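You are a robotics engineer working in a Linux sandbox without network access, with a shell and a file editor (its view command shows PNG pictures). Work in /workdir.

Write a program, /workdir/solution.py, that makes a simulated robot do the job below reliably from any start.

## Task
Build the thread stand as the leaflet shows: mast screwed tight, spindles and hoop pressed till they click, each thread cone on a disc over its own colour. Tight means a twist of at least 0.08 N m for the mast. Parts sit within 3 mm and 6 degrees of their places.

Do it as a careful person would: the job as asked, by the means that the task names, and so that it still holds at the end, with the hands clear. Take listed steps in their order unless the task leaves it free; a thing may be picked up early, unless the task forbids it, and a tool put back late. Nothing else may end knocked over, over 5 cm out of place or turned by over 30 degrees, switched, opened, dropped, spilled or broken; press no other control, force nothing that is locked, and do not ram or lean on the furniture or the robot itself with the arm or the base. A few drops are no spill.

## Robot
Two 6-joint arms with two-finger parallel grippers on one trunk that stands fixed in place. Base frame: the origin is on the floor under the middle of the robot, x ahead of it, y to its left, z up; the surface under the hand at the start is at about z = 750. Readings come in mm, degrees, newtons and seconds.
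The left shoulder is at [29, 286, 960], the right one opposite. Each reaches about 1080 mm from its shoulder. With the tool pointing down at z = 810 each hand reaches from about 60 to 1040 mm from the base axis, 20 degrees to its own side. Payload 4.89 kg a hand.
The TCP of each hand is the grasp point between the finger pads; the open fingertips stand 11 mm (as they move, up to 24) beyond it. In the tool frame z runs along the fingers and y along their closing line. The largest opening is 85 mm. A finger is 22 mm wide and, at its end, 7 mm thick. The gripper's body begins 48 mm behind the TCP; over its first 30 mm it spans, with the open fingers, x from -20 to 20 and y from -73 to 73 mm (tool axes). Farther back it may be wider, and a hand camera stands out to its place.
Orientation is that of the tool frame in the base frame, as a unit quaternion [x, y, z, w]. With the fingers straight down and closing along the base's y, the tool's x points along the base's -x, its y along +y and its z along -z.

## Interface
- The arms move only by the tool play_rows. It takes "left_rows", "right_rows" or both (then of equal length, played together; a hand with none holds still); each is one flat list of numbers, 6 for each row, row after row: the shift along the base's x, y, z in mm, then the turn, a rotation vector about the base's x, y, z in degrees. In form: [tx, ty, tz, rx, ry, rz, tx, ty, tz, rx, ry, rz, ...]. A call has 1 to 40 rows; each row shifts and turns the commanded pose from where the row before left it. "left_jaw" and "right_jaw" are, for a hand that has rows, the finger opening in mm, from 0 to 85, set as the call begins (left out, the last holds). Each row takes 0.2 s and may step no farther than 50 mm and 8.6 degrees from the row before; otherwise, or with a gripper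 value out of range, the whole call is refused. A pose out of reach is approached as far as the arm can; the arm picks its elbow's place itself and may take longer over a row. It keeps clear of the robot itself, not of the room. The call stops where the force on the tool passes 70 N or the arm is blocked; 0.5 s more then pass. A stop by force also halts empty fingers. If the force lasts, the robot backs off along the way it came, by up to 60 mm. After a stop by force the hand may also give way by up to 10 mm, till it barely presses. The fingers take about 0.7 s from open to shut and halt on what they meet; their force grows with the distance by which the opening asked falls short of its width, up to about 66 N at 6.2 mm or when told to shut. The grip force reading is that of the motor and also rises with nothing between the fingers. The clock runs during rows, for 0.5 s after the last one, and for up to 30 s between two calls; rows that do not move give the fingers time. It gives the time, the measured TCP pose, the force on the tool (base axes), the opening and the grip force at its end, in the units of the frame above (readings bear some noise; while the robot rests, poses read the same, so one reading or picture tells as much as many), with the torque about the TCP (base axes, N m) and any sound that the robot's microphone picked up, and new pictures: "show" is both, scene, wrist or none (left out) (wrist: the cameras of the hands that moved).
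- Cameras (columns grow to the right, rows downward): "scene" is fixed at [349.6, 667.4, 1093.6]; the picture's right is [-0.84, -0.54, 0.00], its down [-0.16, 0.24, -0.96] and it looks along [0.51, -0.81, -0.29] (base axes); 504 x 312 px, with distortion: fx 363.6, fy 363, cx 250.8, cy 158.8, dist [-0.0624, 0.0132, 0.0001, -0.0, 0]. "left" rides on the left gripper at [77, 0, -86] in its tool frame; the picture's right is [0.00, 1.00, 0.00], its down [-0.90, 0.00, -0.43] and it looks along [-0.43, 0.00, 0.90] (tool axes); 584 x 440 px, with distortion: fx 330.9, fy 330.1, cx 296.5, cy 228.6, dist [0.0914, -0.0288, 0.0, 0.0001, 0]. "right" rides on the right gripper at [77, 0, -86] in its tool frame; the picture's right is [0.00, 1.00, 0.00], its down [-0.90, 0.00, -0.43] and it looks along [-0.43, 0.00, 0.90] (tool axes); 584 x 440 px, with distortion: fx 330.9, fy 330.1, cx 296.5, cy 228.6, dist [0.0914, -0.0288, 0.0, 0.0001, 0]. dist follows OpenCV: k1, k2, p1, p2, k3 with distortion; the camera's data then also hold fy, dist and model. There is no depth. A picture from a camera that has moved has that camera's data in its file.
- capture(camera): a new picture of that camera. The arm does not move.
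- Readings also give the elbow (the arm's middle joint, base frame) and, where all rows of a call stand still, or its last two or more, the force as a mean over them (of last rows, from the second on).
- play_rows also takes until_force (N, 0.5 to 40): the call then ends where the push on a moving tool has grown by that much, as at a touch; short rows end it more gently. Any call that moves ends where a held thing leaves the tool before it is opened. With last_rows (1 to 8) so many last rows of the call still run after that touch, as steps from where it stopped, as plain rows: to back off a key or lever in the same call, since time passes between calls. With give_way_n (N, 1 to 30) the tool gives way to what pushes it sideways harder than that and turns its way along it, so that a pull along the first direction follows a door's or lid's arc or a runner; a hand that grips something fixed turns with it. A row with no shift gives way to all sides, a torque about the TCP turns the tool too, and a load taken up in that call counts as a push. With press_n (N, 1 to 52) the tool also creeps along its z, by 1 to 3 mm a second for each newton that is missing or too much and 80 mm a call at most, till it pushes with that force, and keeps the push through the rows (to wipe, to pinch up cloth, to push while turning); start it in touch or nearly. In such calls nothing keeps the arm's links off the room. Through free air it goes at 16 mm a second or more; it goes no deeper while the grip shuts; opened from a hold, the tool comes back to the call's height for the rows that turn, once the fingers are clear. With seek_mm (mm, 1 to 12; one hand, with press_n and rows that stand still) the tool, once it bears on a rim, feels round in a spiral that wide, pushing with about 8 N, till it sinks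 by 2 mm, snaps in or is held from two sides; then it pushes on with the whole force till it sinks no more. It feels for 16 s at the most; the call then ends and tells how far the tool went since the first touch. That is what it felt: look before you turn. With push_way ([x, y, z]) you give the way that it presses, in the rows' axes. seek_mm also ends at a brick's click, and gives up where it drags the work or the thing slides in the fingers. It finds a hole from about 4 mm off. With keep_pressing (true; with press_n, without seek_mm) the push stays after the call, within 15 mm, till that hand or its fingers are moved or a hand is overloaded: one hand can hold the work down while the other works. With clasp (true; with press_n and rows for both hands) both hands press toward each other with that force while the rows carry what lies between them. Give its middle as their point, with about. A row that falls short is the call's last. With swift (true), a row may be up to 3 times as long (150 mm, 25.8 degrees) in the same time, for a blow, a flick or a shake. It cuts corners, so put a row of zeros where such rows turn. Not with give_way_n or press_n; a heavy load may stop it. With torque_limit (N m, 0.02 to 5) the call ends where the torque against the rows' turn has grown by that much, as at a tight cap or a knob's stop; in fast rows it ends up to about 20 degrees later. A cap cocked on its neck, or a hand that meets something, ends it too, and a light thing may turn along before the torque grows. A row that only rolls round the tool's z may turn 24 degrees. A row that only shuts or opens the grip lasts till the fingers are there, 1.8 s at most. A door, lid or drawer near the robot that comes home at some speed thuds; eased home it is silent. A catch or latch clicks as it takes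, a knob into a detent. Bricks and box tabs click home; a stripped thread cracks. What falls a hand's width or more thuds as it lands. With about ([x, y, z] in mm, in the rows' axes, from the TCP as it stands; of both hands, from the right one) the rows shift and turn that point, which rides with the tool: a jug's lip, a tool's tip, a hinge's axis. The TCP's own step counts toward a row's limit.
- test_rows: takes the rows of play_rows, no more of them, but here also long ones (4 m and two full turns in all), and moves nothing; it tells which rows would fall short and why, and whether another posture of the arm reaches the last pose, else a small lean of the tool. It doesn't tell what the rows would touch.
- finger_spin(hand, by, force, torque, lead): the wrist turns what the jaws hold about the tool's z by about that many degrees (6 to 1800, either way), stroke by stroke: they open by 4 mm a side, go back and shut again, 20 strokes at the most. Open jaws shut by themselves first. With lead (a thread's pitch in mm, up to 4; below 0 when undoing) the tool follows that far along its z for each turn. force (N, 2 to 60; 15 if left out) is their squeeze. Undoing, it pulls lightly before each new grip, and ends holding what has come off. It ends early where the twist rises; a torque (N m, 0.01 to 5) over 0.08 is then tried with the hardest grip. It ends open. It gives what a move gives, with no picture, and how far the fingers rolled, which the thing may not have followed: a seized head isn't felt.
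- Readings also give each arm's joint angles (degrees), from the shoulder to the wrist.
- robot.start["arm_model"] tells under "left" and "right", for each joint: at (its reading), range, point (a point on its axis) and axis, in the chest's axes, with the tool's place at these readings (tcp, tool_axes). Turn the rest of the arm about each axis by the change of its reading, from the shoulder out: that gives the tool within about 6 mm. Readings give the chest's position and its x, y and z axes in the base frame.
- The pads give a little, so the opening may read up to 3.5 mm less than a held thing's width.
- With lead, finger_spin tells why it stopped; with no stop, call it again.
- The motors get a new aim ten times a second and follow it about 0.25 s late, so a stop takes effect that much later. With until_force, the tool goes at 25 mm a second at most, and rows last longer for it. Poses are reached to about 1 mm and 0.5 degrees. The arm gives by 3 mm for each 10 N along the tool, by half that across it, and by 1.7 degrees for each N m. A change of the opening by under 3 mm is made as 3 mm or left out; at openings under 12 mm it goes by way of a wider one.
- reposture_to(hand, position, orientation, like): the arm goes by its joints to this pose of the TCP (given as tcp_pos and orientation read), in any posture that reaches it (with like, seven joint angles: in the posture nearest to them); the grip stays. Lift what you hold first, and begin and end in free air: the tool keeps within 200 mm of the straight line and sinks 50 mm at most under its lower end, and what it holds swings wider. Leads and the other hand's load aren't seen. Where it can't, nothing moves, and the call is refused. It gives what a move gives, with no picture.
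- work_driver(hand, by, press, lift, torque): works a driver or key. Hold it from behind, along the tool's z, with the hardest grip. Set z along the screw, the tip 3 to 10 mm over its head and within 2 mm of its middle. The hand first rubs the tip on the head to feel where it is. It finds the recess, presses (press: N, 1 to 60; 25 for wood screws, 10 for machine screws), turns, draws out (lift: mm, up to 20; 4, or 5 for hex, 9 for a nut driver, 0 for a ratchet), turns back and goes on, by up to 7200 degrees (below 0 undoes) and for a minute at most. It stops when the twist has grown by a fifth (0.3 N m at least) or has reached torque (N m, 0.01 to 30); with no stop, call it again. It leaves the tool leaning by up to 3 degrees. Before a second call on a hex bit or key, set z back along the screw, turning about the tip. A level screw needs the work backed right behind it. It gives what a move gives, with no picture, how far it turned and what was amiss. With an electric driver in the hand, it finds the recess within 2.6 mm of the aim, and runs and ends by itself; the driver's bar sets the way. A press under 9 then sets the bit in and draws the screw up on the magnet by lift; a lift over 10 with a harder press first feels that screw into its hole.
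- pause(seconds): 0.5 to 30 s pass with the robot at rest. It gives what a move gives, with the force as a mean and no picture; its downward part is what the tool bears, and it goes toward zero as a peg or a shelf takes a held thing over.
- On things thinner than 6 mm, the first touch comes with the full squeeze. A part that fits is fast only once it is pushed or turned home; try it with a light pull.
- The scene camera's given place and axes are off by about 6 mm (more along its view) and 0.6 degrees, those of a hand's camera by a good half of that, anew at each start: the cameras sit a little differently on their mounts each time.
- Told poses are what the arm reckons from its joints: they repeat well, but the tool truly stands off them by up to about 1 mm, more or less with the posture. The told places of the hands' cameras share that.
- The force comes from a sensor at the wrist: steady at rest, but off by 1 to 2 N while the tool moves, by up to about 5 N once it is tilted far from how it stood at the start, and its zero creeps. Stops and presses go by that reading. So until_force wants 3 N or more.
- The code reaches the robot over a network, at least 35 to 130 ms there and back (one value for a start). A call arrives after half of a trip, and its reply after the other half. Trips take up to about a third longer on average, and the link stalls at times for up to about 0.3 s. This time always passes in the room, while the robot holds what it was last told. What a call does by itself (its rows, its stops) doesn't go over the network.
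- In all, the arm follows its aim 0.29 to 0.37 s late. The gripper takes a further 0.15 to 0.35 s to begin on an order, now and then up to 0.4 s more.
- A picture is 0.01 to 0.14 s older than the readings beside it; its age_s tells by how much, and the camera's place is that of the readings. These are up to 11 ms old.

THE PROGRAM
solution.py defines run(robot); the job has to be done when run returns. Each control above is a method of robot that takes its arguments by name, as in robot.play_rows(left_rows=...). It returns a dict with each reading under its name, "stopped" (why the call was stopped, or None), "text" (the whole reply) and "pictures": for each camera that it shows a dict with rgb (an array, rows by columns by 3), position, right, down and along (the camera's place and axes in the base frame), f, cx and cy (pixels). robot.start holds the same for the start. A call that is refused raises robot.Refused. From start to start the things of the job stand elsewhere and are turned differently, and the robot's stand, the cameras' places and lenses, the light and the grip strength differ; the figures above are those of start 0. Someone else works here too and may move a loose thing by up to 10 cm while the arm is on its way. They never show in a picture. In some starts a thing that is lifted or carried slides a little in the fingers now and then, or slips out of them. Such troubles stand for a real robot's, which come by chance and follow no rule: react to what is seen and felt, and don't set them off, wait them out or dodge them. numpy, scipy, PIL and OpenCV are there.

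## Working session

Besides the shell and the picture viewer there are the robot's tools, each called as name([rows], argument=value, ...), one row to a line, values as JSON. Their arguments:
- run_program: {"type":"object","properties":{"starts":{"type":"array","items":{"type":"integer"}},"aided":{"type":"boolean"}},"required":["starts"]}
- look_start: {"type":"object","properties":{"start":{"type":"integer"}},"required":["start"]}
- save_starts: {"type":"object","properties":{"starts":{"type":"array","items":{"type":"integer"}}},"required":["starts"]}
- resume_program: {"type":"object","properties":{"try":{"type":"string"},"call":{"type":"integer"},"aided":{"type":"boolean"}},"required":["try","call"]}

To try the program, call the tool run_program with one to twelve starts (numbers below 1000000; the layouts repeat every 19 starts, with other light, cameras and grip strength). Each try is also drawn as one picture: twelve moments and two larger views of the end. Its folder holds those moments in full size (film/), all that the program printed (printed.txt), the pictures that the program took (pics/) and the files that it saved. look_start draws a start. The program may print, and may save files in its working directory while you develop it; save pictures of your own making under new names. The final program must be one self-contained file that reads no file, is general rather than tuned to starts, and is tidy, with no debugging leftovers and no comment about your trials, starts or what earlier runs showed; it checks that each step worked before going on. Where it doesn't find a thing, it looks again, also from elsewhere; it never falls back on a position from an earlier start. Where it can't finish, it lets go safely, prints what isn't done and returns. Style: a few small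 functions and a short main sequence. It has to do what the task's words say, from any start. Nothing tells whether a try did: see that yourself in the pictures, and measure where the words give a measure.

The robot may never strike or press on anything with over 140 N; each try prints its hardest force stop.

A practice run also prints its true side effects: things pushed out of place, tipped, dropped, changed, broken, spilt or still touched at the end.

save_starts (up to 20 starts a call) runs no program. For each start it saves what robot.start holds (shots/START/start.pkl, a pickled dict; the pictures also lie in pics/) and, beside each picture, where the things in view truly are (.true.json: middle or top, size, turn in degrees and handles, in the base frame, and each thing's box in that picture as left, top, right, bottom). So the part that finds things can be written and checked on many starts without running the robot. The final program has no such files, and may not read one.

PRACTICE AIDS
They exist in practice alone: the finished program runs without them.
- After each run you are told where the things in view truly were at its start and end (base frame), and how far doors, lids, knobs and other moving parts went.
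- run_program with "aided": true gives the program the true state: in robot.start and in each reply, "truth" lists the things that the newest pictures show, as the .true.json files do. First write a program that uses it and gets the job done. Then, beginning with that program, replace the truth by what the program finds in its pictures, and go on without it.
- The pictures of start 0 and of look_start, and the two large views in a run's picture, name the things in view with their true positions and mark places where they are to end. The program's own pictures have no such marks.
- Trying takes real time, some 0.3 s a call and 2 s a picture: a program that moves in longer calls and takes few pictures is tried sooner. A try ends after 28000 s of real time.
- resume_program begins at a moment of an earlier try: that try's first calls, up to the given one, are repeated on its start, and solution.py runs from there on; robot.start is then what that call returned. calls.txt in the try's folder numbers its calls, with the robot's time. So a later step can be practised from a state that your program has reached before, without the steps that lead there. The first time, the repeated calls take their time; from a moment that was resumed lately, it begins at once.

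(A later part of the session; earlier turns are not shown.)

View /workdir/tmp/a.png

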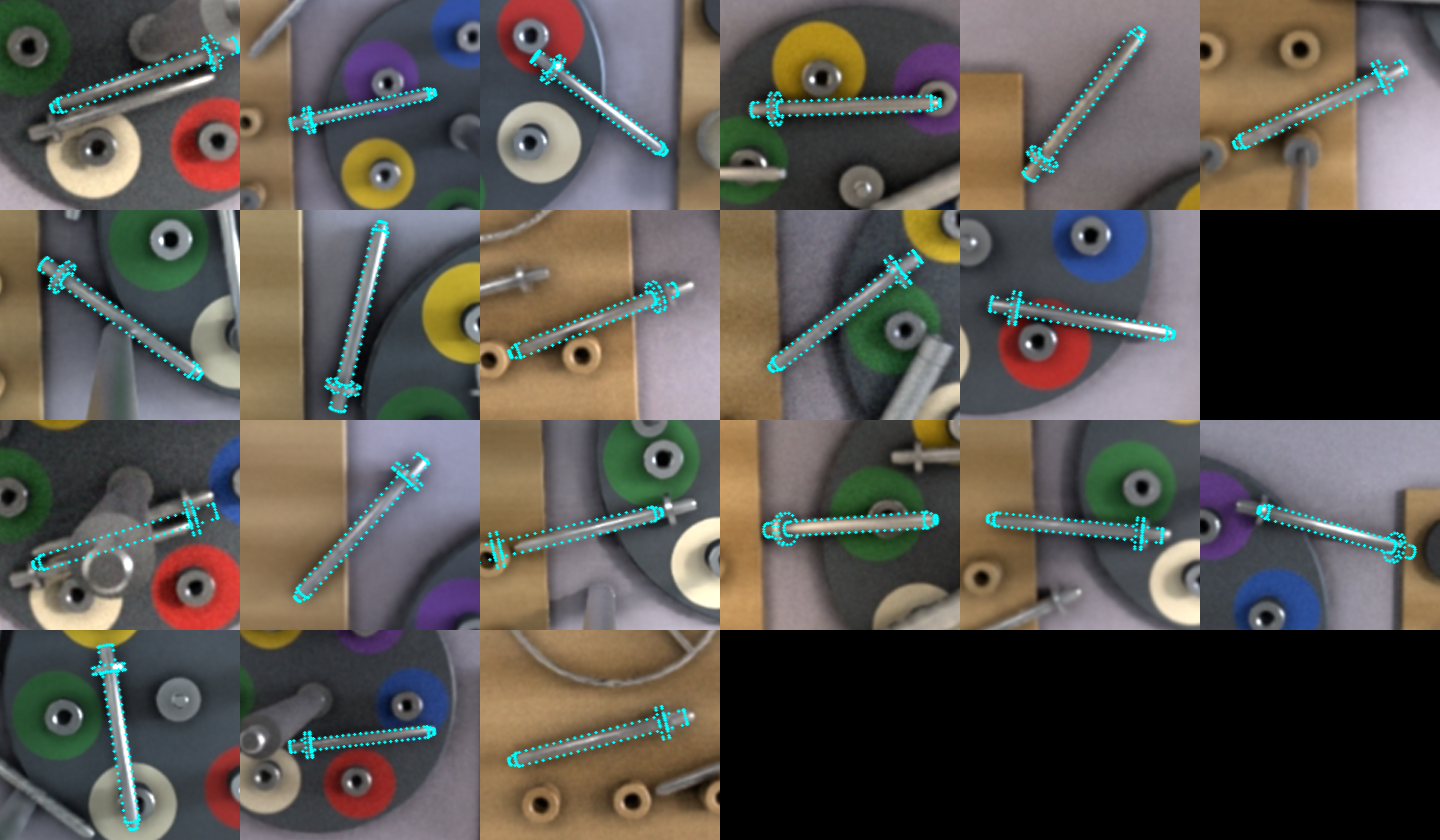

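```bash
cd /workdir; ls; wc -l src/*.py; cat src/a_head.py src/b_parts.py src/c_see.py
```

```text
dev
keep
log.txt
old
pics
runs
shots
solution.py
src
start0
tmp
   66 src/a_head.py
  137 src/b_parts.py
  139 src/c_see.py
  243 src/d_find.py
  176 src/e_arm.py
  517 src/f_job.py
 1278 total
"""Builds the thread stand: mast, six spindles, six discs, six cones by colour, hoop.

Lengths are mm, angles degrees, forces N. Every part is a turned shape that is found by laying its
outline on the edges in the hand cameras' pictures. A pose is a pair (position, rotation).
"""
import copy
import itertools

import cv2
import numpy as np
from scipy.optimize import least_squares
from scipy.spatial.transform import Rotation as Rot

UP = np.array([0., 0., 1.])
TABLE, TRAY = 750., 758.
PLAY = 16
FAINT = .2


class Trouble(Exception):
    """A step did not work."""


def unit(v):
    return v / np.maximum(np.linalg.norm(v, axis=-1, keepdims=True), 1e-9)


def grid(*ranges):
    return np.stack(np.meshgrid(*ranges, indexing='ij'), -1).reshape(-1, len(ranges)).astype(float)


def turn(vector):
    return Rot.from_rotvec(vector, degrees=True)


def spin(heading):
    return turn(np.multiply.outer(heading, UP))


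def level(heading):
    return spin(heading).apply([1, 0, 0])


def swing(axis):
    """The shortest turn that takes the vertical to an axis."""
    return Rot.from_quat([-axis[1], axis[0], 0, 1.000001 + axis[2]])


def lean(axis):
    return np.degrees(np.arccos(np.clip(axis[..., 2], -1, 1)))


def pointing(heading, tilt=0.):
    """The fingers down, tilted forward, and then turned to a heading."""
    return spin(heading) * turn(np.multiply.outer(180. - tilt, [0, 1, 0]))


def heading_of(tool):
    q = (tool * pointing(0).inv()).as_quat(canonical=True)
    return np.degrees(2 * np.arctan2(q[..., 2], q[..., 3]))


def inverse(pose):
    return -pose[1].inv().apply(pose[0]), pose[1].inv()


# ---------------------------------------------------------------- the parts

def circle(centre, radius, count):
    """Points on a level circle, and its tangents there."""
    angles = np.arange(count) * 360 / count
    return centre + radius * level(angles), level(angles + 90)


class Shape:
    """A turned part, given by the (height, radius) corners of its profile from foot to top.

    rings are further circles that show on it; marks are edges that repeat every period degrees.
    It is gripped from its top at the height grip, from its side at one of the heights waists. On the stand its
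    foot begins to engage entry above its seat and rests, before it is screwed, pressed or let slide,
    rest above it. It stands on one of floors, and counts as seen from a likeness of match on.
    """

    def __init__(self, name, profile, rings=(), marks=(), period=10, grip=0, waists=(), entry=0, rest=0,
                 floors=(TRAY, TABLE), match=.5):
        self.name, self.profile, self.period = name, np.array(profile, np.float32), period
        self.grip, self.waists, self.entry, self.rest, self.floors, self.match = grip, waists, entry, rest, floors, match
        self.height, self.radius = float(profile[-1][0]), float(max(r for _, r in [*profile, *rings]))
        self.width = 2 * np.interp(grip, *self.profile.T)
        self.marks = [np.vstack(arrays) for arrays in zip(*marks, (np.zeros((0, 3)),) * 2)]
        edges = []
        for z, r in [*profile, *rings]:
            count = int(np.clip(r, 16, 48))
            edges += [(z, r, (k + .5) * 2 * np.pi / count, 0, 0) for k in range(count)]
        for (z0, r0), (z1, r1) in zip(profile, profile[1:]):
            count = int((z1 - z0) / 4)
            edges += [(z0 + (z1 - z0) * t, r0 + (r1 - r0) * t, 0, side, (r1 - r0) / (z1 - z0))
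                      for t in (np.arange(count) + .5) / max(count, 1) for side in (-1, 1)]
        self.edges = np.array(edges, np.float32)
        low, ring = self.edges[:, 0] < self.height / 2, self.edges[:, 3] == 0
        self.ends = low & ring, ~low & ring
        walls = [(z, np.interp(z, *self.profile.T)) for z in np.arange(self.height - 10, 0, -10)]
        self.cloud = np.vstack([circle(z * UP, r, int(np.clip(r * .7, 6, 40)))[0] for z, r in [*profile, *rings, *walls]])

    def outline(self, foot, axis, eye, pick=slice(None)):
        """Edge points and tangents as seen from eye, and which are in sight, for many poses at once."""
        z, r, angle, side, slope = self.edges[pick].T
        foot, axis = np.float32(foot), np.float32(axis)
        to_eye = np.float32(eye) - foot
        high = (to_eye * axis).sum(-1, keepdims=True)
        far = np.linalg.norm(to_eye - high * axis, axis=-1, keepdims=True)
        u = unit(to_eye - high * axis)
        frame = np.stack([u, np.cross(axis, u), axis], -2)
        graze = (r + slope * (high - z)) / np.maximum(far, 1e-3)
        angle = angle + side * np.arccos(np.clip(graze, -1, 1))
        cos, sin, ring = np.cos(angle), np.sin(angle), 1 - side * side
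        points = np.stack([r * cos, r * sin, z + 0 * cos], -1)
        tangents = np.stack([slope * cos - ring * sin, slope * sin + ring * cos, side * side + 0 * cos], -1)
        seen = (ring > 0) | (np.abs(graze) < 1)
        ray = unit(np.stack([far, 0 * far, high], -1) - points)
        for step in (1.5, 5, 12, 25, 50):
            x, y, h = np.moveaxis(points + step * ray, -1, 0)
            seen &= np.hypot(x, y) > np.interp(h, *self.profile.T, left=0, right=0) - .2
        return foot[..., None, :] + points @ frame, tangents @ frame, seen


PLATE = 14.5
SOCKETS = 64 * level(60. * np.arange(6))
PATCHES = [circle(69 * way + PLATE * UP, 26, 40) for way in unit(SOCKETS)]
SPOKES = [(np.outer(np.arange(18, 60, 4), level(a)) + side * level(a + 90) + 4.2 * UP, np.tile(level(a), (11, 1)))
          for a in (0, 120, 240) for side in (-1.8, 1.8)]

BASE = Shape('base', [(0, 100), (PLATE, 100), (PLATE + .1, 12), (28, 12)], marks=PATCHES, period=60, grip=28, match=.3)
MAST = Shape('mast', [(0, 7.8), (170, 7.8), (170.1, 4), (179.5, 4), (181, 2.7)],
             grip=126, waists=(80, 55, 30), entry=8, rest=8, floors=(TRAY,), match=.33)
SPINDLE = Shape('spindle', [(0, 4), (10.9, 4), (11, 9), (14.3, 9), (14.4, 3.9), (97.5, 3.9), (102, 2)],
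                grip=76, waists=(34, 46, 28), entry=11, rest=6, floors=(TRAY + 4,), match=.25)
DISC = Shape('disc', [(0, 21), (10, 21)], [(10, 4.8)], grip=6, entry=87, rest=28, match=.55)
CONE = Shape('cone', [(0, 21), (6, 21), (6.1, 17.7), (58, 16.8), (61, 10), (69, 10)], [(69, 4.7)],
             grip=52, waists=(18,), entry=77, match=.42)
HOOP = Shape('hoop', [(0, 12), (25, 12)], [(4.2, 62.2), (4.2, 65.4)], marks=SPOKES, period=120,
             grip=20, entry=12, rest=1.5, match=.45)
RODS = MAST, SPINDLE


class Part:
    """A shape at a pose, which is that of the middle of its foot. A cone has its patch's number as colour."""

    def __init__(self, shape, foot, rotation=Rot.identity(), colour=None):
        self.shape, self.foot, self.rotation, self.colour = shape, np.array(foot, float), rotation, colour
        self.pose, self.axis = (self.foot, rotation), rotation.apply(UP)
        self.middle = self.foot + self.axis * shape.height / 2

    def points(self, local):
        return self.foot + self.rotation.apply(local)

    def carried(self, pose):
        """The part, given in the axes of that pose, in the outer axes."""
        return Part(self.shape, pose[0] + pose[1].apply(self.foot), pose[1] * self.rotation, self.colour)

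    def moved(self, change):
        """Shifted by change[:3] and turned about its middle by change[3:]."""
        foot = self.middle + change[:3] + turn(change[3:]).apply(self.foot - self.middle)
        return Part(self.shape, foot, turn(change[3:]) * self.rotation, self.colour)

    def raised(self, height):
        return self.moved(np.r_[height * UP, 0, 0, 0])

    def turned(self, angle):
        return self.moved(np.r_[0, 0, 0, angle * self.axis])

    def marks(self):
        points, tangents = self.shape.marks
        return self.points(points), self.rotation.apply(tangents), np.ones(len(points), bool)

    def outline(self, eye):
        return [np.concatenate(pair) for pair in zip(self.shape.outline(self.foot, self.axis, eye), self.marks())]

    def cloud(self):
        return self.points(self.shape.cloud)


def hand_boxes(opening):
    """The gripper as boxes in the tool frame, each as (lowest corner, highest corner), fingers first."""
    y, tip = opening / 2, fingertip(opening)
    finger = [((-11, y, tip - 12), (11, y + 9, tip)), ((-11, y, tip - 38), (11, y + 14, tip - 12)),
              ((-19, y + 3, tip - 58), (19, y + 31, tip - 38)), ((-19, y + 3, -62), (19, 48 + y * .6, tip - 58))]
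    fingers = [box for a, b in finger for box in ((a, b), ((a[0], -b[1], a[2]), (b[0], -a[1], b[2])))]
    body = [((-20, -61 - y * .28, -100), (20, 61 + y * .28, -48)), ((-38, -27, -190), (38, 27, -78)),
            ((-27, -38, -190), (27, 38, -78)), ((-54, -18, -118), (-30, 18, -81)), ((38, -14, -112), (97, 14, -80))]
    return np.array(fingers + body, float)


def lattice(boxes, count=2):
    """Points throughout boxes; with a count of 2 their corners."""
    return np.vstack([grid(*np.linspace(*box, count).T) for box in boxes])


def fingertip(opening):
    """How far the fingertips stand beyond the TCP."""
    return np.sqrt(57 ** 2 - (opening / 2 - 5) ** 2) - 32.5


# ---------------------------------------------------------------- seeing

class View:
    """A hand camera's picture, with its edge directions and with the fingers masked out."""

    def __init__(self, picture, pose, opening, mount):
        self.picture, self.pose = picture, pose
        self.lens = np.array([[picture['f'], 0, picture['cx']], [0, picture['fy'], picture['cy']], [0, 0, 1]])
        raw = np.dstack([picture['rgb'], np.full(picture['rgb'].shape[:2], 255, np.uint8)])
        raw = cv2.undistort(raw, self.lens, np.array(picture['dist']))
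        self.image = cv2.GaussianBlur(np.float32(raw[..., :3]), (0, 0), .7)
        self.image *= 120 / np.percentile(self.image, 70)
        self.free = np.float32(cv2.erode(raw[..., 3], np.ones((5, 5))) > 250)
        self.remount(mount)
        for box in hand_boxes(opening)[:8]:
            self.hide(pose[0] + pose[1].apply(lattice([box])))
        gx, gy = (cv2.Sobel(self.image, -1, k, 1 - k) / 8 for k in (1, 0))
        power = (gx * gx + gy * gy).sum(2)
        noise = 3 * np.median(power) + 2
        grain = np.dstack([(gy * gy - gx * gx).sum(2), -2 * (gx * gy).sum(2)]) / (power + noise)[..., None]
        self.fine, self.coarse = (cv2.GaussianBlur(np.float32(grain), (0, 0), blur) for blur in (.5, 1.6))

    def remount(self, mount):
        """Corrects the camera's told place by a shift and a turn in its own axes."""
        axes = Rot.from_matrix([self.picture[k] for k in ('right', 'down', 'along')])
        self.eye = self.picture['position'] + axes.inv().apply(mount[:3])
        self.matrix = (self.lens @ (turn(mount[3:]) * axes).as_matrix()).T

    def riding(self):
        """The same view in the axes of the tool."""
        view = copy.copy(self)
        view.eye, view.matrix = self.pose[1].inv().apply(self.eye - self.pose[0]), self.pose[1].as_matrix().T @ self.matrix
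        return view

    def project(self, points):
        q = (points - self.eye.astype(points.dtype)) @ self.matrix.astype(points.dtype)
        return q[..., :2] / np.maximum(q[..., 2:], 5)

    def sample(self, image, uv):
        count, depth = uv.size // 2, image.shape[2:]
        values = cv2.remap(image, np.resize(np.float32(uv), (count // 256 + 1, 256, 2)), None, cv2.INTER_LINEAR)
        return values.reshape(-1, *depth)[:count].reshape(uv.shape[:-1] + depth)

    def hide(self, points):
        hull = cv2.convexHull(np.int32(np.round(self.project(points))))
        cv2.fillConvexPoly(self.free, hull, 0)
        cv2.polylines(self.free, [hull], True, 0, 4)

    def without(self, parts):
        """The same view with these parts masked out."""
        view = copy.copy(self)
        view.free = self.free.copy()
        for part in parts:
            view.hide(part.cloud())
        return view

    def signs(self, colour):
        """Where the picture has about this colour or, with none given, where it has edges."""
        if colour is None:
            return np.float32(cv2.blur(np.linalg.norm(self.fine, axis=2), (9, 9)) > .3)
        return cv2.dilate(np.float32(np.linalg.norm(tint(self.image) - tint(colour), axis=2) < .16), np.ones((5, 5)))


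def tint(colour):
    """A colour without its brightness."""
    return unit(np.asarray(colour) + 10.)


def colour_at(points, views):
    """The median colour over the last but one axis of points and over the views that show them."""
    colours = [np.where(view.sample(view.free, uv)[..., None] > .9, view.sample(view.image, uv), np.nan)
               for view in views for uv in [view.project(points)]]
    return np.ma.median(np.ma.masked_invalid(np.concatenate(colours, -2)), -2).filled(255)


def likeness(outline, views, sharpness='fine'):
    """How well the pictures' edges run along outline(eye): 1 at best, about 0 by chance."""
    total = weight = 0
    for view in views:
        points, tangents, seen = outline(view.eye)
        uv = view.project(points)
        du, dv = np.moveaxis(view.project(points + tangents) - uv, -1, 0)
        grain, free = view.sample(getattr(view, sharpness), uv), view.sample(view.free, uv)
        length = np.hypot(du, dv) + 1e-6
        total += (seen * free * (grain[..., 0] * (du * du - dv * dv) + grain[..., 1] * 2 * du * dv) / length).sum(-1)
        weight += (seen * (.15 + .85 * free) * length).sum(-1)
    return total / (weight + 1e-6)


def nearest_edges(view, points, tangents, seen, reach):
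    """For each outline point the edge pixel across it, the direction across and a weight."""
    uv = view.project(points)
    along = unit(view.project(points + tangents) - uv)
    across = along[:, ::-1] * [1, -1]
    steps = np.arange(-reach - 1, reach + 1.01, .5)
    line = uv[:, None] + steps[:, None] * across[:, None]
    profile = sum(view.sample(view.image, line + k * along[:, None]) for k in (-1.2, 0, 1.2)) / 3
    slope = np.linalg.norm(profile[:, 2:] - profile[:, :-2], axis=2)
    before, here, after = slope[:, :-2], slope[:, 1:-1], slope[:, 2:]
    peak = (here >= before) & (here >= after)
    best = np.arange(len(uv)), np.argmax(here * peak * np.exp(-(steps[2:-2] / reach) ** 2), 1)
    a, b, c = before[best], here[best], after[best]
    offset = steps[2:-2][best[1]] + .25 * np.clip((a - c) / np.minimum(a - 2 * b + c, -1e-6), -1, 1)
    weight = seen * view.sample(view.free, uv) * peak[best] * np.clip((b - 1.5) / 5, 0, 1)
    return uv + offset[:, None] * across, across, weight


def fit_edges(outline, views, ways, reaches):
    """The change, made up of the rows of ways, that lays outline(change, view) on the pictures' edges."""
    x = np.zeros(len(ways))
    for reach in reaches:
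        edges = [nearest_edges(view, *outline(x @ ways, view), reach) for view in views]

        def misses(x):
            points = [outline(x @ ways, view)[0] for view in views]
            return np.concatenate([((view.project(p) - uv) * across).sum(1) * weight
                                   for view, p, (uv, across, weight) in zip(views, points, edges)] + [x])

        def slopes(x):
            here = misses(x)
            return np.transpose([(misses(x + step) - here) / .05 for step in np.eye(len(x)) * .05])

        x = least_squares(misses, x, slopes, loss='soft_l1', f_scale=reach / 8, max_nfev=4).x
    return x @ ways


def freedom(*spreads):
    """Ways to move: how far a part is expected to shift along and turn about x, y and z."""
    return np.diag(spreads)[np.flatnonzero(spreads)]


def refine(part, views, ways, reaches=(4, 2.5, 1.5)):
    return part.moved(fit_edges(lambda change, view: part.moved(change).outline(view.eye), views, ways, reaches))


def is_seen(part, views, match=FAINT):
    return likeness(part.outline, views) > match
```

```bash
cd /workdir; cat src/d_find.py
```

```text
# ---------------------------------------------------------------- finding

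def scores(shape, feet, axes, views, pick=slice(None), sharpness='coarse'):
    """The likeness of the picked edges of a shape at each of many poses."""
    return np.concatenate([likeness(lambda eye: shape.outline(feet[k:k + 4000], axes[k:k + 4000], eye, pick), views, sharpness)
                           for k in range(0, len(feet), 4000)] + [[]])


def end_scores(shape, feet, axes, views, sharpness):
    """The likeness with the weight on foot and top."""
    picks = zip((*shape.ends, slice(None)), (.25, .25, .5))
    return sum(weight * scores(shape, feet, axes, views, pick, sharpness) for pick, weight in picks)


def rod_sides(shape, middles, axes, span, eye):
    """Points along a span of each of many rods, their axes there, and the ways from there to a side as seen from eye."""
    axes = np.float32(axes)[:, None]
    points = np.float32(middles)[:, None] + np.arange(-span / 2, span / 2 + 1, 8, np.float32)[:, None] * axes
    return points, axes, unit(np.cross(axes, points - np.float32(eye))) * np.float32(shape.width / 2)


def ridge_scores(shape, middles, axes, span, views):
    """How much rods differ from what lies on their two sides, and how alike that is: unlike a tray's edge."""
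    total = weight = 0
    for view in views:
        points, _, sides = rod_sides(shape, middles, axes, span, view.eye)
        uv = view.project(points)
        side = view.project(points + sides) - uv
        clear, free = side + 2 * unit(side), view.sample(view.free, uv)
        left, right, *body = (view.sample(view.image, uv + step) for step in (-clear, clear, -.6 * side, 0, .6 * side))
        contrast = sum(np.linalg.norm(colour - (left + right) / 2, axis=-1) for colour in body) / 3
        step = .7 * np.linalg.norm(left - right, axis=-1)
        total += (free * (contrast - step) / (contrast + step + 10)).sum(-1)
        weight += (.3 + .7 * free).sum(-1)
    return total / weight


def rod_scores(shape, middles, axes, span, views):
    """The same together with how well both sides show as edges."""
    def side(way, eye):
        points, tangents, sides = rod_sides(shape, middles, axes, span, eye)
        return points + way * sides, tangents, 1

    edges = np.minimum(*(likeness(lambda eye: side(way, eye), views, 'coarse') for way in (-1, 1)))
    return ridge_scores(shape, middles, axes, span, views) + edges / 2


def stands_out(part, views):
    return part.shape not in RODS or ridge_scores(part.shape, [part.middle], [part.axis], .7 * part.shape.height, views)[0] > .1


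def best_apart(shape, feet, axes, score, count, gap):
    """The parts at the poses that score best, no two of them within a gap of each other."""
    found, middles = [], feet + axes * shape.height / 2
    while np.isfinite(score).any() and len(found) < count:
        best = np.argmax(score)
        found.append(Part(shape, feet[best], swing(axes[best])))
        score = np.where(np.linalg.norm(middles - middles[best], axis=1) > gap, score, -np.inf)
    return found


def best_poses(shape, feet, axes, views, count):
    """The parts that match best among these poses."""
    keep = np.argsort(-scores(shape, feet, axes, views, slice(None, None, 5)))[:4000]
    return best_apart(shape, feet[keep], axes[keep], scores(shape, feet[keep], axes[keep], views), count, 15)


def orient(part, views):
    """The part turned about its axis so that its marks match."""
    if len(part.shape.marks[0]) == 0:
        return part
    angles = np.arange(-part.shape.period / 2, part.shape.period / 2, 2)
    return max(map(part.turned, angles), key=lambda p: likeness(lambda eye: p.marks(), views, 'coarse'))


def directions(leans, step):
    return np.vstack([spin(np.linspace(0, 360, int(360 * np.sin(np.radians(a)) / step) + 1, endpoint=False))
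                      .apply(turn([0, a, 0]).apply(UP)) for a in leans])


def resting_poses(shape, spots, floors, axes, signs=()):
    """Poses in which the shape rests on a floor; with signs, as (view, map), only where most of them show one."""
    heights, radii = shape.profile.T
    rises = np.max((shape.height / 2 - heights) * axes[:, 2:] + radii * np.hypot(*axes[:, :2].T)[:, None], 1).round(1)
    feet, turned = [], []
    for floor, rise in itertools.product(floors, np.unique(rises)):
        middles = np.c_[spots, np.full(len(spots), floor + rise)]
        if signs:
            middles = middles[sum(view.sample(view.free * (2 * sign - 1), view.project(middles)) for view, sign in signs) > .5]
        for axis in axes[rises == rise]:
            feet.append(np.float32(middles - axis * shape.height / 2))
            turned.append(np.tile(np.float32(axis), (len(middles), 1)))
    return np.vstack(feet), np.vstack(turned)


def spots_round(centre, radius, step=3):
    spots = grid(*[np.arange(-radius, radius + 1, step)] * 2)
    return centre[:2] + spots[np.hypot(*spots.T) <= radius]


def find_base(view, like):
    """What looks most like the base in a picture, turned nearest to like."""
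    poses = resting_poses(BASE, spots_round(np.array([750, 0]), 340, 4), [TABLE], UP[None])
    bases = [orient(Part(BASE, plate.foot, like), [view]) for plate in best_poses(BASE, *poses, [view], 4)]
    bases = [refine(base, [view], freedom(5, 5, 3, 0, 0, 3), (6, 3, 2)) for base in bases]
    return max(bases, key=lambda base: likeness(base.outline, [view]))


def calibrate(base, mount, views, doubt):
    """The base and the camera's true place on its mount, fitted together to views from all round."""
    def outline(change, view):
        view.remount(mount + change[6:])
        return base.moved(change[:6]).outline(view.eye)

    base = Part(BASE, [*base.foot[:2], TABLE], base.rotation)
    change = fit_edges(outline, views, doubt * freedom(10, 10, 0, 0, 0, 5, 8, 8, 12, 1, 1, 1), (9, 6, 3, 2, 1.5))
    for view in views:
        view.remount(mount + change[6:])
    return base.moved(change[:6]), mount + change[6:]


def patch_colours(base, views):
    spots = np.stack([circle(69 * way + PLATE * UP, 21, 12)[0] for way in unit(SOCKETS)])
    return colour_at(base.points(spots.reshape(-1, 3)).reshape(spots.shape), views)


def cone_colour(cone, views, colours):
    """The number of the patch that has the colour of this cone's thread."""
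    thread = cone.points(np.vstack([circle(z * UP, 10, 6)[0] for z in (25, 35, 45)]))
    return int(np.argmin(np.linalg.norm(tint(colours) - tint(colour_at(thread, views)), axis=1)))


def overlap(a, b):
    """Whether two fitted parts claim the same room."""
    spines = [p.points(np.outer(np.linspace(.1, .9, 12) * p.shape.height, UP)) for p in (a, b)]
    gap = np.linalg.norm(spines[0][:, None] - spines[1], axis=2).min()
    return gap < max(.38 * (a.shape.width + b.shape.width), 7)


def settle(part, views):
    """The part fitted to the views: upright on a floor, unless it matches clearly better when tipped."""
    shape = part.shape
    if shape in (DISC, HOOP) and part.foot[2] < TRAY + 5:
        poses = resting_poses(shape, spots_round(part.middle, 6, 1.5), shape.floors, directions((0, 5, 10, 16, 22), 6))
        part = best_poses(shape, *poses, views, 1)[0]
    tipped = refine(orient(part, views), views, freedom(3, 3, 1.5, 8, 8, 3 * (shape is HOOP)))
    floor = min(shape.floors, key=lambda floor: abs(floor - tipped.foot[2]))
    upright = Part(shape, [*tipped.middle[:2], floor], swing(tipped.axis).inv() * tipped.rotation)
    upright = refine(upright, views, freedom(2, 2, 0, 0, 0, 0), (2, 1.5))
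    is_tipped = max(np.radians(lean(tipped.axis)) * max(2 * shape.radius, shape.height), abs(floor - tipped.foot[2])) > 6
    return tipped if is_tipped and likeness(tipped.outline, views) > likeness(upright.outline, views) + .04 else upright


def varied(middles, axes, *ranges):
    """The poses of lying rods, each shifted along, aside and up and turned by a yaw and a pitch in all these ways."""
    along, aside, up, yaw, pitch = grid(*ranges).T[..., None, None]
    across = unit(np.cross(UP, axes))
    turned = unit(axes + np.tan(np.radians(yaw)) * across + np.tan(np.radians(pitch)) * np.cross(axes, across))
    return (middles + along * turned + aside * across + up * UP).reshape(-1, 3), turned.reshape(-1, 3)


def best_lines(score, shape, middles, axes, span, views, count):
    """The poses at which a span of rod scores best and is not under the table."""
    able = np.flatnonzero(middles[:, 2] - np.abs(axes[:, 2]) * span / 2 > TABLE)
    able = able[np.argsort(-score(shape, middles[able], axes[able], span, views))[:count]]
    return middles[able], axes[able]


def settle_rod(rod, views):
    """A rod that lies about level, fitted to the views: first its sides, then its ends and which is which."""
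    shape, line, steps = rod.shape, (rod.middle[None], rod.axis[None]), np.arange(-4, 5)
    for size in (1, .3):
        poses = varied(*line, [-12, 0, 12], steps * 2 * size, steps * 4 * size, steps * 3 * size, steps * 6 * size)
        line = best_lines(rod_scores, shape, *poses, .7 * shape.height, views, 1)
    (middle,), (axis,), (along, way) = *line, grid(np.arange(-40, 41), [1, -1]).T[..., None]
    for _ in range(2):
        feet, axes = middle + (along - way * shape.height / 2) * axis, way * axis
        rod = best_apart(shape, feet, axes, end_scores(shape, feet, axes, views, 'fine'), 1, 0)[0]
        rod = refine(rod, views, freedom(2, 2, 2, 3, 3, 3), (2.5, 1.5))
        middle, axis = rod.middle, rod.axis
    return rod


def lying_rods(shape, views, centre):
    """Rough matches for a rod that lies or leans on something round a place: short level pieces, drawn out to length."""
    spots = grid(np.arange(-220, 221, 15), np.arange(-220, 221, 3), TABLE + shape.width / 2 + np.arange(0, 37, 6))
    spots, span, poses = spots[np.hypot(*spots[:, :2].T) < 220], .7 * shape.height, []
    for heading in np.arange(0., 180, 9):
        pieces = spin(heading).apply(spots) + centre * [1, 1, 0], np.tile(level(heading), (len(spots), 1))
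        pieces = best_lines(ridge_scores, shape, *pieces, 16, views, 100)
        poses.append(best_lines(ridge_scores, shape, *varied(*pieces, [-12, 0, 12], [0], [0], [-3, 0, 3], np.arange(-25, 26, 5)), span, views, 400))
    middles, axes = map(np.vstack, zip(*poses))
    score = rod_scores(shape, middles, axes, span, views)
    return best_apart(shape, middles - axes * shape.height / 2, axes, np.where(score > .55, score, -np.inf), 5, shape.height / 2)


def resting_parts(shape, views, centre, count, floors, axes, signs=()):
    """The best matches for a part that rests on a floor round a place."""
    poses = resting_poses(shape, spots_round(centre, 230), floors, axes, signs)
    return [settle(part, views) for part in best_poses(shape, *poses, views, 2 * count + 4)]


def borne_out(parts, views, known):
    """Those of the parts that the pictures bear out and that are none of those known, the best first."""
    found = []
    for part in sorted(parts, key=lambda part: -likeness(part.outline, views)):
        if is_seen(part, views, part.shape.match) and stands_out(part, views) and not any(overlap(part, other) for other in found + known):
            found.append(part)
    return found


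def find_parts(shape, views, centre, count, known, colours):
    """Up to count parts of a shape round a place: first those that stand, then those that lean or lie."""
    found = borne_out(resting_parts(shape, views, centre, count, shape.floors, UP[None]), views, known)[:count]
    axes = {CONE: directions((20, 35, 50, 65, 80, 93), 14), DISC: directions((0, 15, 30, 50), 15), HOOP: directions((7, 14), 6)}
    for colour in range(6) if shape is CONE else [None] * (shape in axes):
        taken = [cone_colour(part, views, colours) for part in found if shape is CONE] + [part.colour for part in known]
        if len(found) < count and (colour is None or colour not in taken):
            left = count - len(found) if colour is None else 1
            signs = [(view, view.signs(None if colour is None else colours[colour])) for view in views]
            parts = resting_parts(shape, views, centre, left, (TABLE, TRAY, TABLE + PLATE), axes[shape], signs)
            found += borne_out(parts, views, found + known)[:left]
    for cone in found if shape is CONE else []:
        cone.colour = cone_colour(cone, views, colours)
    return found


def fit_load(load, views):
    """The load as views in the tool's axes show it, slid and swivelled between the pads, and how much better that matches."""
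    def best_of(ways, sharpness):
        slide, swivel, aside = ways.T
        pad, turns = min(10, load.middle[2]) * UP, turn(np.outer(swivel, [0, 1, 0]))
        feet = pad + turns.apply(load.foot - pad - np.outer(slide, load.axis)) + np.outer(aside, [0, 1, 0])
        score = end_scores(shape, feet, turns.apply(load.axis), views, sharpness) - .003 * np.abs(ways) @ [1, 1 + 30 / shape.height, 1]
        k = np.argmax(score)
        return score[k], ways[k], Part(shape, feet[k], turns[k] * load.rotation, load.colour)

    shape = load.shape
    reach = fingertip(shape.width) - load.points(shape.height * UP)[2]
    near = grid(np.arange(-2.5, 2.6, .5), np.arange(-1.25, 1.3, .25), np.arange(-1.5, 1.6, .5))
    rough = best_of(grid(np.arange(-6, reach - 3), np.arange(-36, 37), [-1, 0, 1]), 'coarse')[1]
    score, _, fitted = best_of(rough + near, 'fine')
    return fitted, score - best_of(near, 'fine')[0]
```

```bash
cd /workdir; cat src/e_arm.py
```

```text
# ---------------------------------------------------------------- moving

def between(start, end, step):
    """Poses in steps from start (left out) to end; the hand turns by way of heading 0, as its wrist must."""
    headings = [heading_of(pose[1]) for pose in (start, end)]
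    leans = [(pose[1] * pointing(h).inv()).as_rotvec(degrees=True) for pose, h in zip((start, end), headings)]
    angle = abs(headings[1] - headings[0]) + np.linalg.norm(leans[1] - leans[0])
    count = int(max(np.linalg.norm(end[0] - start[0]) / step, angle / 8)) + 1
    places, tipped, turned = (np.linspace(a, b, count + 1)[1:] for a, b in ((start[0], end[0]), leans, headings))
    return places, turn(tipped) * pointing(turned)


def raised(pose, height):
    return pose[0] + height * UP, pose[1]


def backed(pose, distance):
    return pose[0] - distance * pose[1].apply(UP), pose[1]


class Arm:
    """One arm with its hand and camera. load is the part that it holds, in the tool frame, and origin where it took that."""

    def __init__(self, robot, side):
        self.robot, self.side, self.reply = robot, side, robot.start
        self.sign = 1 if side == 'left' else -1
        self.shoulder = np.add(robot.start['chest position'], robot.start['arm_model'][side]['point'][0])
        self.mount, self.colours, self.load, self.origin, self.clicked = np.zeros(6), None, None, None, False

    def read(self, name):
        return np.array(self.reply[f'{self.side}_{name}'])

    @property
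    def pose(self):
        return self.read('tcp_pos'), Rot.from_quat(self.read('orientation'))

    @property
    def opening(self):
        return float(np.clip(self.read('grip_width'), 0, 85))

    @property
    def held(self):
        return self.load.carried(self.pose)

    def cloud(self):
        return self.pose[0] + self.pose[1].apply(lattice(hand_boxes(self.opening), 4))

    def call(self, control, **arguments):
        try:
            return getattr(self.robot, control)(**arguments)
        except self.robot.Refused as refusal:
            raise Trouble(f'{control} was refused: {refusal}') from refusal

    def look(self):
        picture = self.call('capture', camera=self.side)['pictures'][self.side]
        return View(picture, self.pose, self.opening, self.mount)

    def play(self, rows, jaw=None, **options):
        """Plays rows and tells why they were stopped, if they were."""
        options[f'{self.side}_rows'] = np.ravel(rows).tolist()
        if jaw is not None:
            options[f'{self.side}_jaw'] = float(np.clip(jaw, 0, 85))
        self.reply = self.call('play_rows', **options)
        self.clicked |= 'heard: snap' in self.reply['text']
        if self.load and self.opening < self.load.shape.width - 5:
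            name, self.load = self.load.shape.name, None
            raise Trouble(f'the {name} slipped out of the fingers')
        return self.reply['stopped']

    def jaw(self, opening):
        self.play(np.zeros((6, 6)), opening)

    def follow(self, poses, step=35, jaw=None, **options):
        """Goes straight from pose to pose, with a halt at each; tells why it was stopped, if it was."""
        rows, last = [], self.pose
        for pose in poses:
            for place, tool in zip(*between(last, pose, step)):
                rows.append(np.r_[place - last[0], (tool * last[1].inv()).as_rotvec(degrees=True)])
                last = place, tool
            rows += [np.zeros(6)] * 2
        for k in range(0, len(rows), 40):
            stopped = self.play(rows[k:k + 40], jaw, **options)
            if stopped:
                return stopped

    def move(self, *poses, **options):
        stopped = self.follow(poses, **options)
        if stopped or np.linalg.norm(self.pose[0] - poses[-1][0]) > 25:
            raise Trouble(f'the {self.side} hand did not get to its place: {stopped}')

    def feel(self, pose, step=4.5, force=5):
        """Goes slowly to a pose; True if it touched something on the way."""
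        return bool(self.follow([pose], step, until_force=force))

    def wrist(self, places, tools):
        """The middles of the three wrist joints for these poses."""
        fingers = tools.apply(UP)
        last = places - 242 * fingers
        x, y = np.moveaxis(last - self.shoulder, -1, 0)[:2]
        across = level(np.degrees(np.arctan2(y, x) + self.sign * np.arcsin(127 / np.hypot(x, y))) + 90)
        middle = last - 100 * unit(np.cross(fingers, across))
        return np.stack([middle + self.sign * 127 * across, middle, last], -2)

    def reaches(self, places, tools):
        stretch = np.linalg.norm(self.wrist(places, tools)[..., 0, :] - self.shoulder, axis=-1)
        return (stretch < 803) & (np.abs(heading_of(tools)) < 146) & (lean(-tools.apply(UP)) < 62)

    def within_reach(self, pose):
        """The pose, drawn toward the shoulder as far as need be."""
        way = unit((self.shoulder - pose[0]) * [1, 1, 0])
        return next((p for k in range(0, 400, 5) for p in [(pose[0] + k * way, pose[1])] if self.reaches(*p)), pose)

    def room(self, places, tools, opening, cloud, load=None):
        """For each pose the least distance of hand, wrist and load from the cloud's points and from the table."""
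        cloud = cloud[np.linalg.norm(cloud - places[:, None], axis=2).min(0) < 400]
        cloud = np.vstack([cloud, np.zeros(3)])
        local = np.float32((cloud - places[:, None]) @ tools.as_matrix())
        boxes, wrist = np.float32(hand_boxes(opening)), self.wrist(places, tools)
        gaps = [np.linalg.norm(local - np.clip(local, *box), axis=2) for box in boxes]
        gaps += [np.linalg.norm(cloud - wrist[:, k, None], axis=2) - 70 for k in range(3)]
        gaps += [places[:, 2:] + tools.as_matrix()[:, 2] @ lattice(boxes[4:]).T - TRAY,
                 wrist[..., 2] - 70 - TRAY]
        if load:
            x, y, z = np.moveaxis((local - load.foot) @ load.rotation.as_matrix(), -1, 0)
            gaps.append(np.max([np.hypot(x, y) - load.shape.radius, -z, z - load.shape.height], 0))
        return np.hstack(gaps).min(1)

    def travel(self, goal, cloud, jaw=None):
        """Goes up, across and down to a pose, on the shortest of some ways that has room."""
        start, best = self.pose, (-np.inf, None)
        top = max(start[0][2], goal[0][2])
        aside = np.cross(unit((goal[0] - start[0]) * [1, 1, 0]), UP)
        for rise, bend in sorted(grid([0, 30, 60, 100, 150], [0, 60, -60, 120, -120]), key=lambda w: w[0] + abs(w[1])):
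            way = [self.within_reach(raised(pose, top + rise - pose[0][2])) for pose in (start, goal)]
            if bend:
                places, tools = between(*way, 5)
                way.insert(1, (places[len(places) * 2 // 3] + bend * aside, tools[len(places) * 2 // 3]))
            legs = [between(a, b, 12) for a, b in zip(way, way[1:])]
            path = np.vstack([leg[0] for leg in legs]), Rot.concatenate([leg[1] for leg in legs])
            room = self.room(*path, max(jaw or 0, self.opening), cloud, self.load).min() - 100 * (not self.reaches(*path).all())
            best = max(best, (room, way), key=lambda option: option[0])
            if room > 12:
                break
        if best[0] < 2:
            raise Trouble(f'there is no free way for the {self.side} hand')
        way = [b for a, b in zip([start] + best[1], best[1]) if b is not best[1][0] or np.linalg.norm(a[0] - b[0]) > 1]
        self.move(*way, *([goal] if np.linalg.norm(way[-1][0] - goal[0]) > .1 else []), jaw=jaw)

    def relax(self, unloaded):
        """Gives way till the hand feels no more force than it did in free air."""
        for _ in range(4):
            force = self.read('ft_force') - unloaded
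            if np.linalg.norm(force) < 6:
                return
            self.play([np.r_[force * [.15, .15, .35], 0, 0, 0], np.zeros(6), np.zeros(6)])

    def press(self, force, rock=0.):
        """Presses down with a force and eases off again. The arm yields outward, so it rocks round a point farther in."""
        unloaded, inward = self.read('ft_force'), 2 * unit((self.shoulder - self.pose[0]) * [1, 1, 0])
        path = np.vstack([np.outer(np.arange(-10, 7).clip(0) / 6, inward)] + [circle(inward, 1, 14)[0], np.zeros((2, 3))] * bool(rock))
        self.play(np.pad(np.diff(rock * path, axis=0), ((0, 0), (0, 3))), press_n=force, push_way=[0, 0, -1])
        self.relax(unloaded)

    def grip(self, held):
        """Shuts the fingers on a part, which they centre."""
        shape = held.shape
        self.jaw(0 if shape.width < 20 else shape.width - 10)
        if not -4 < self.opening - shape.width < 3:
            raise Trouble(f'the fingers did not get hold of the {shape.name}')
        self.load, self.origin = held.moved(np.r_[0, -held.middle[1], 0, 0, 0, 0]), self.pose

    def let_go(self, back=70):
        """Opens the fingers and draws them away."""
        opening, self.load = (self.load.shape.width if self.load else self.opening) + PLAY, None
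        self.jaw(opening)
        self.move(self.within_reach(backed(self.pose, back)), step=20)
```

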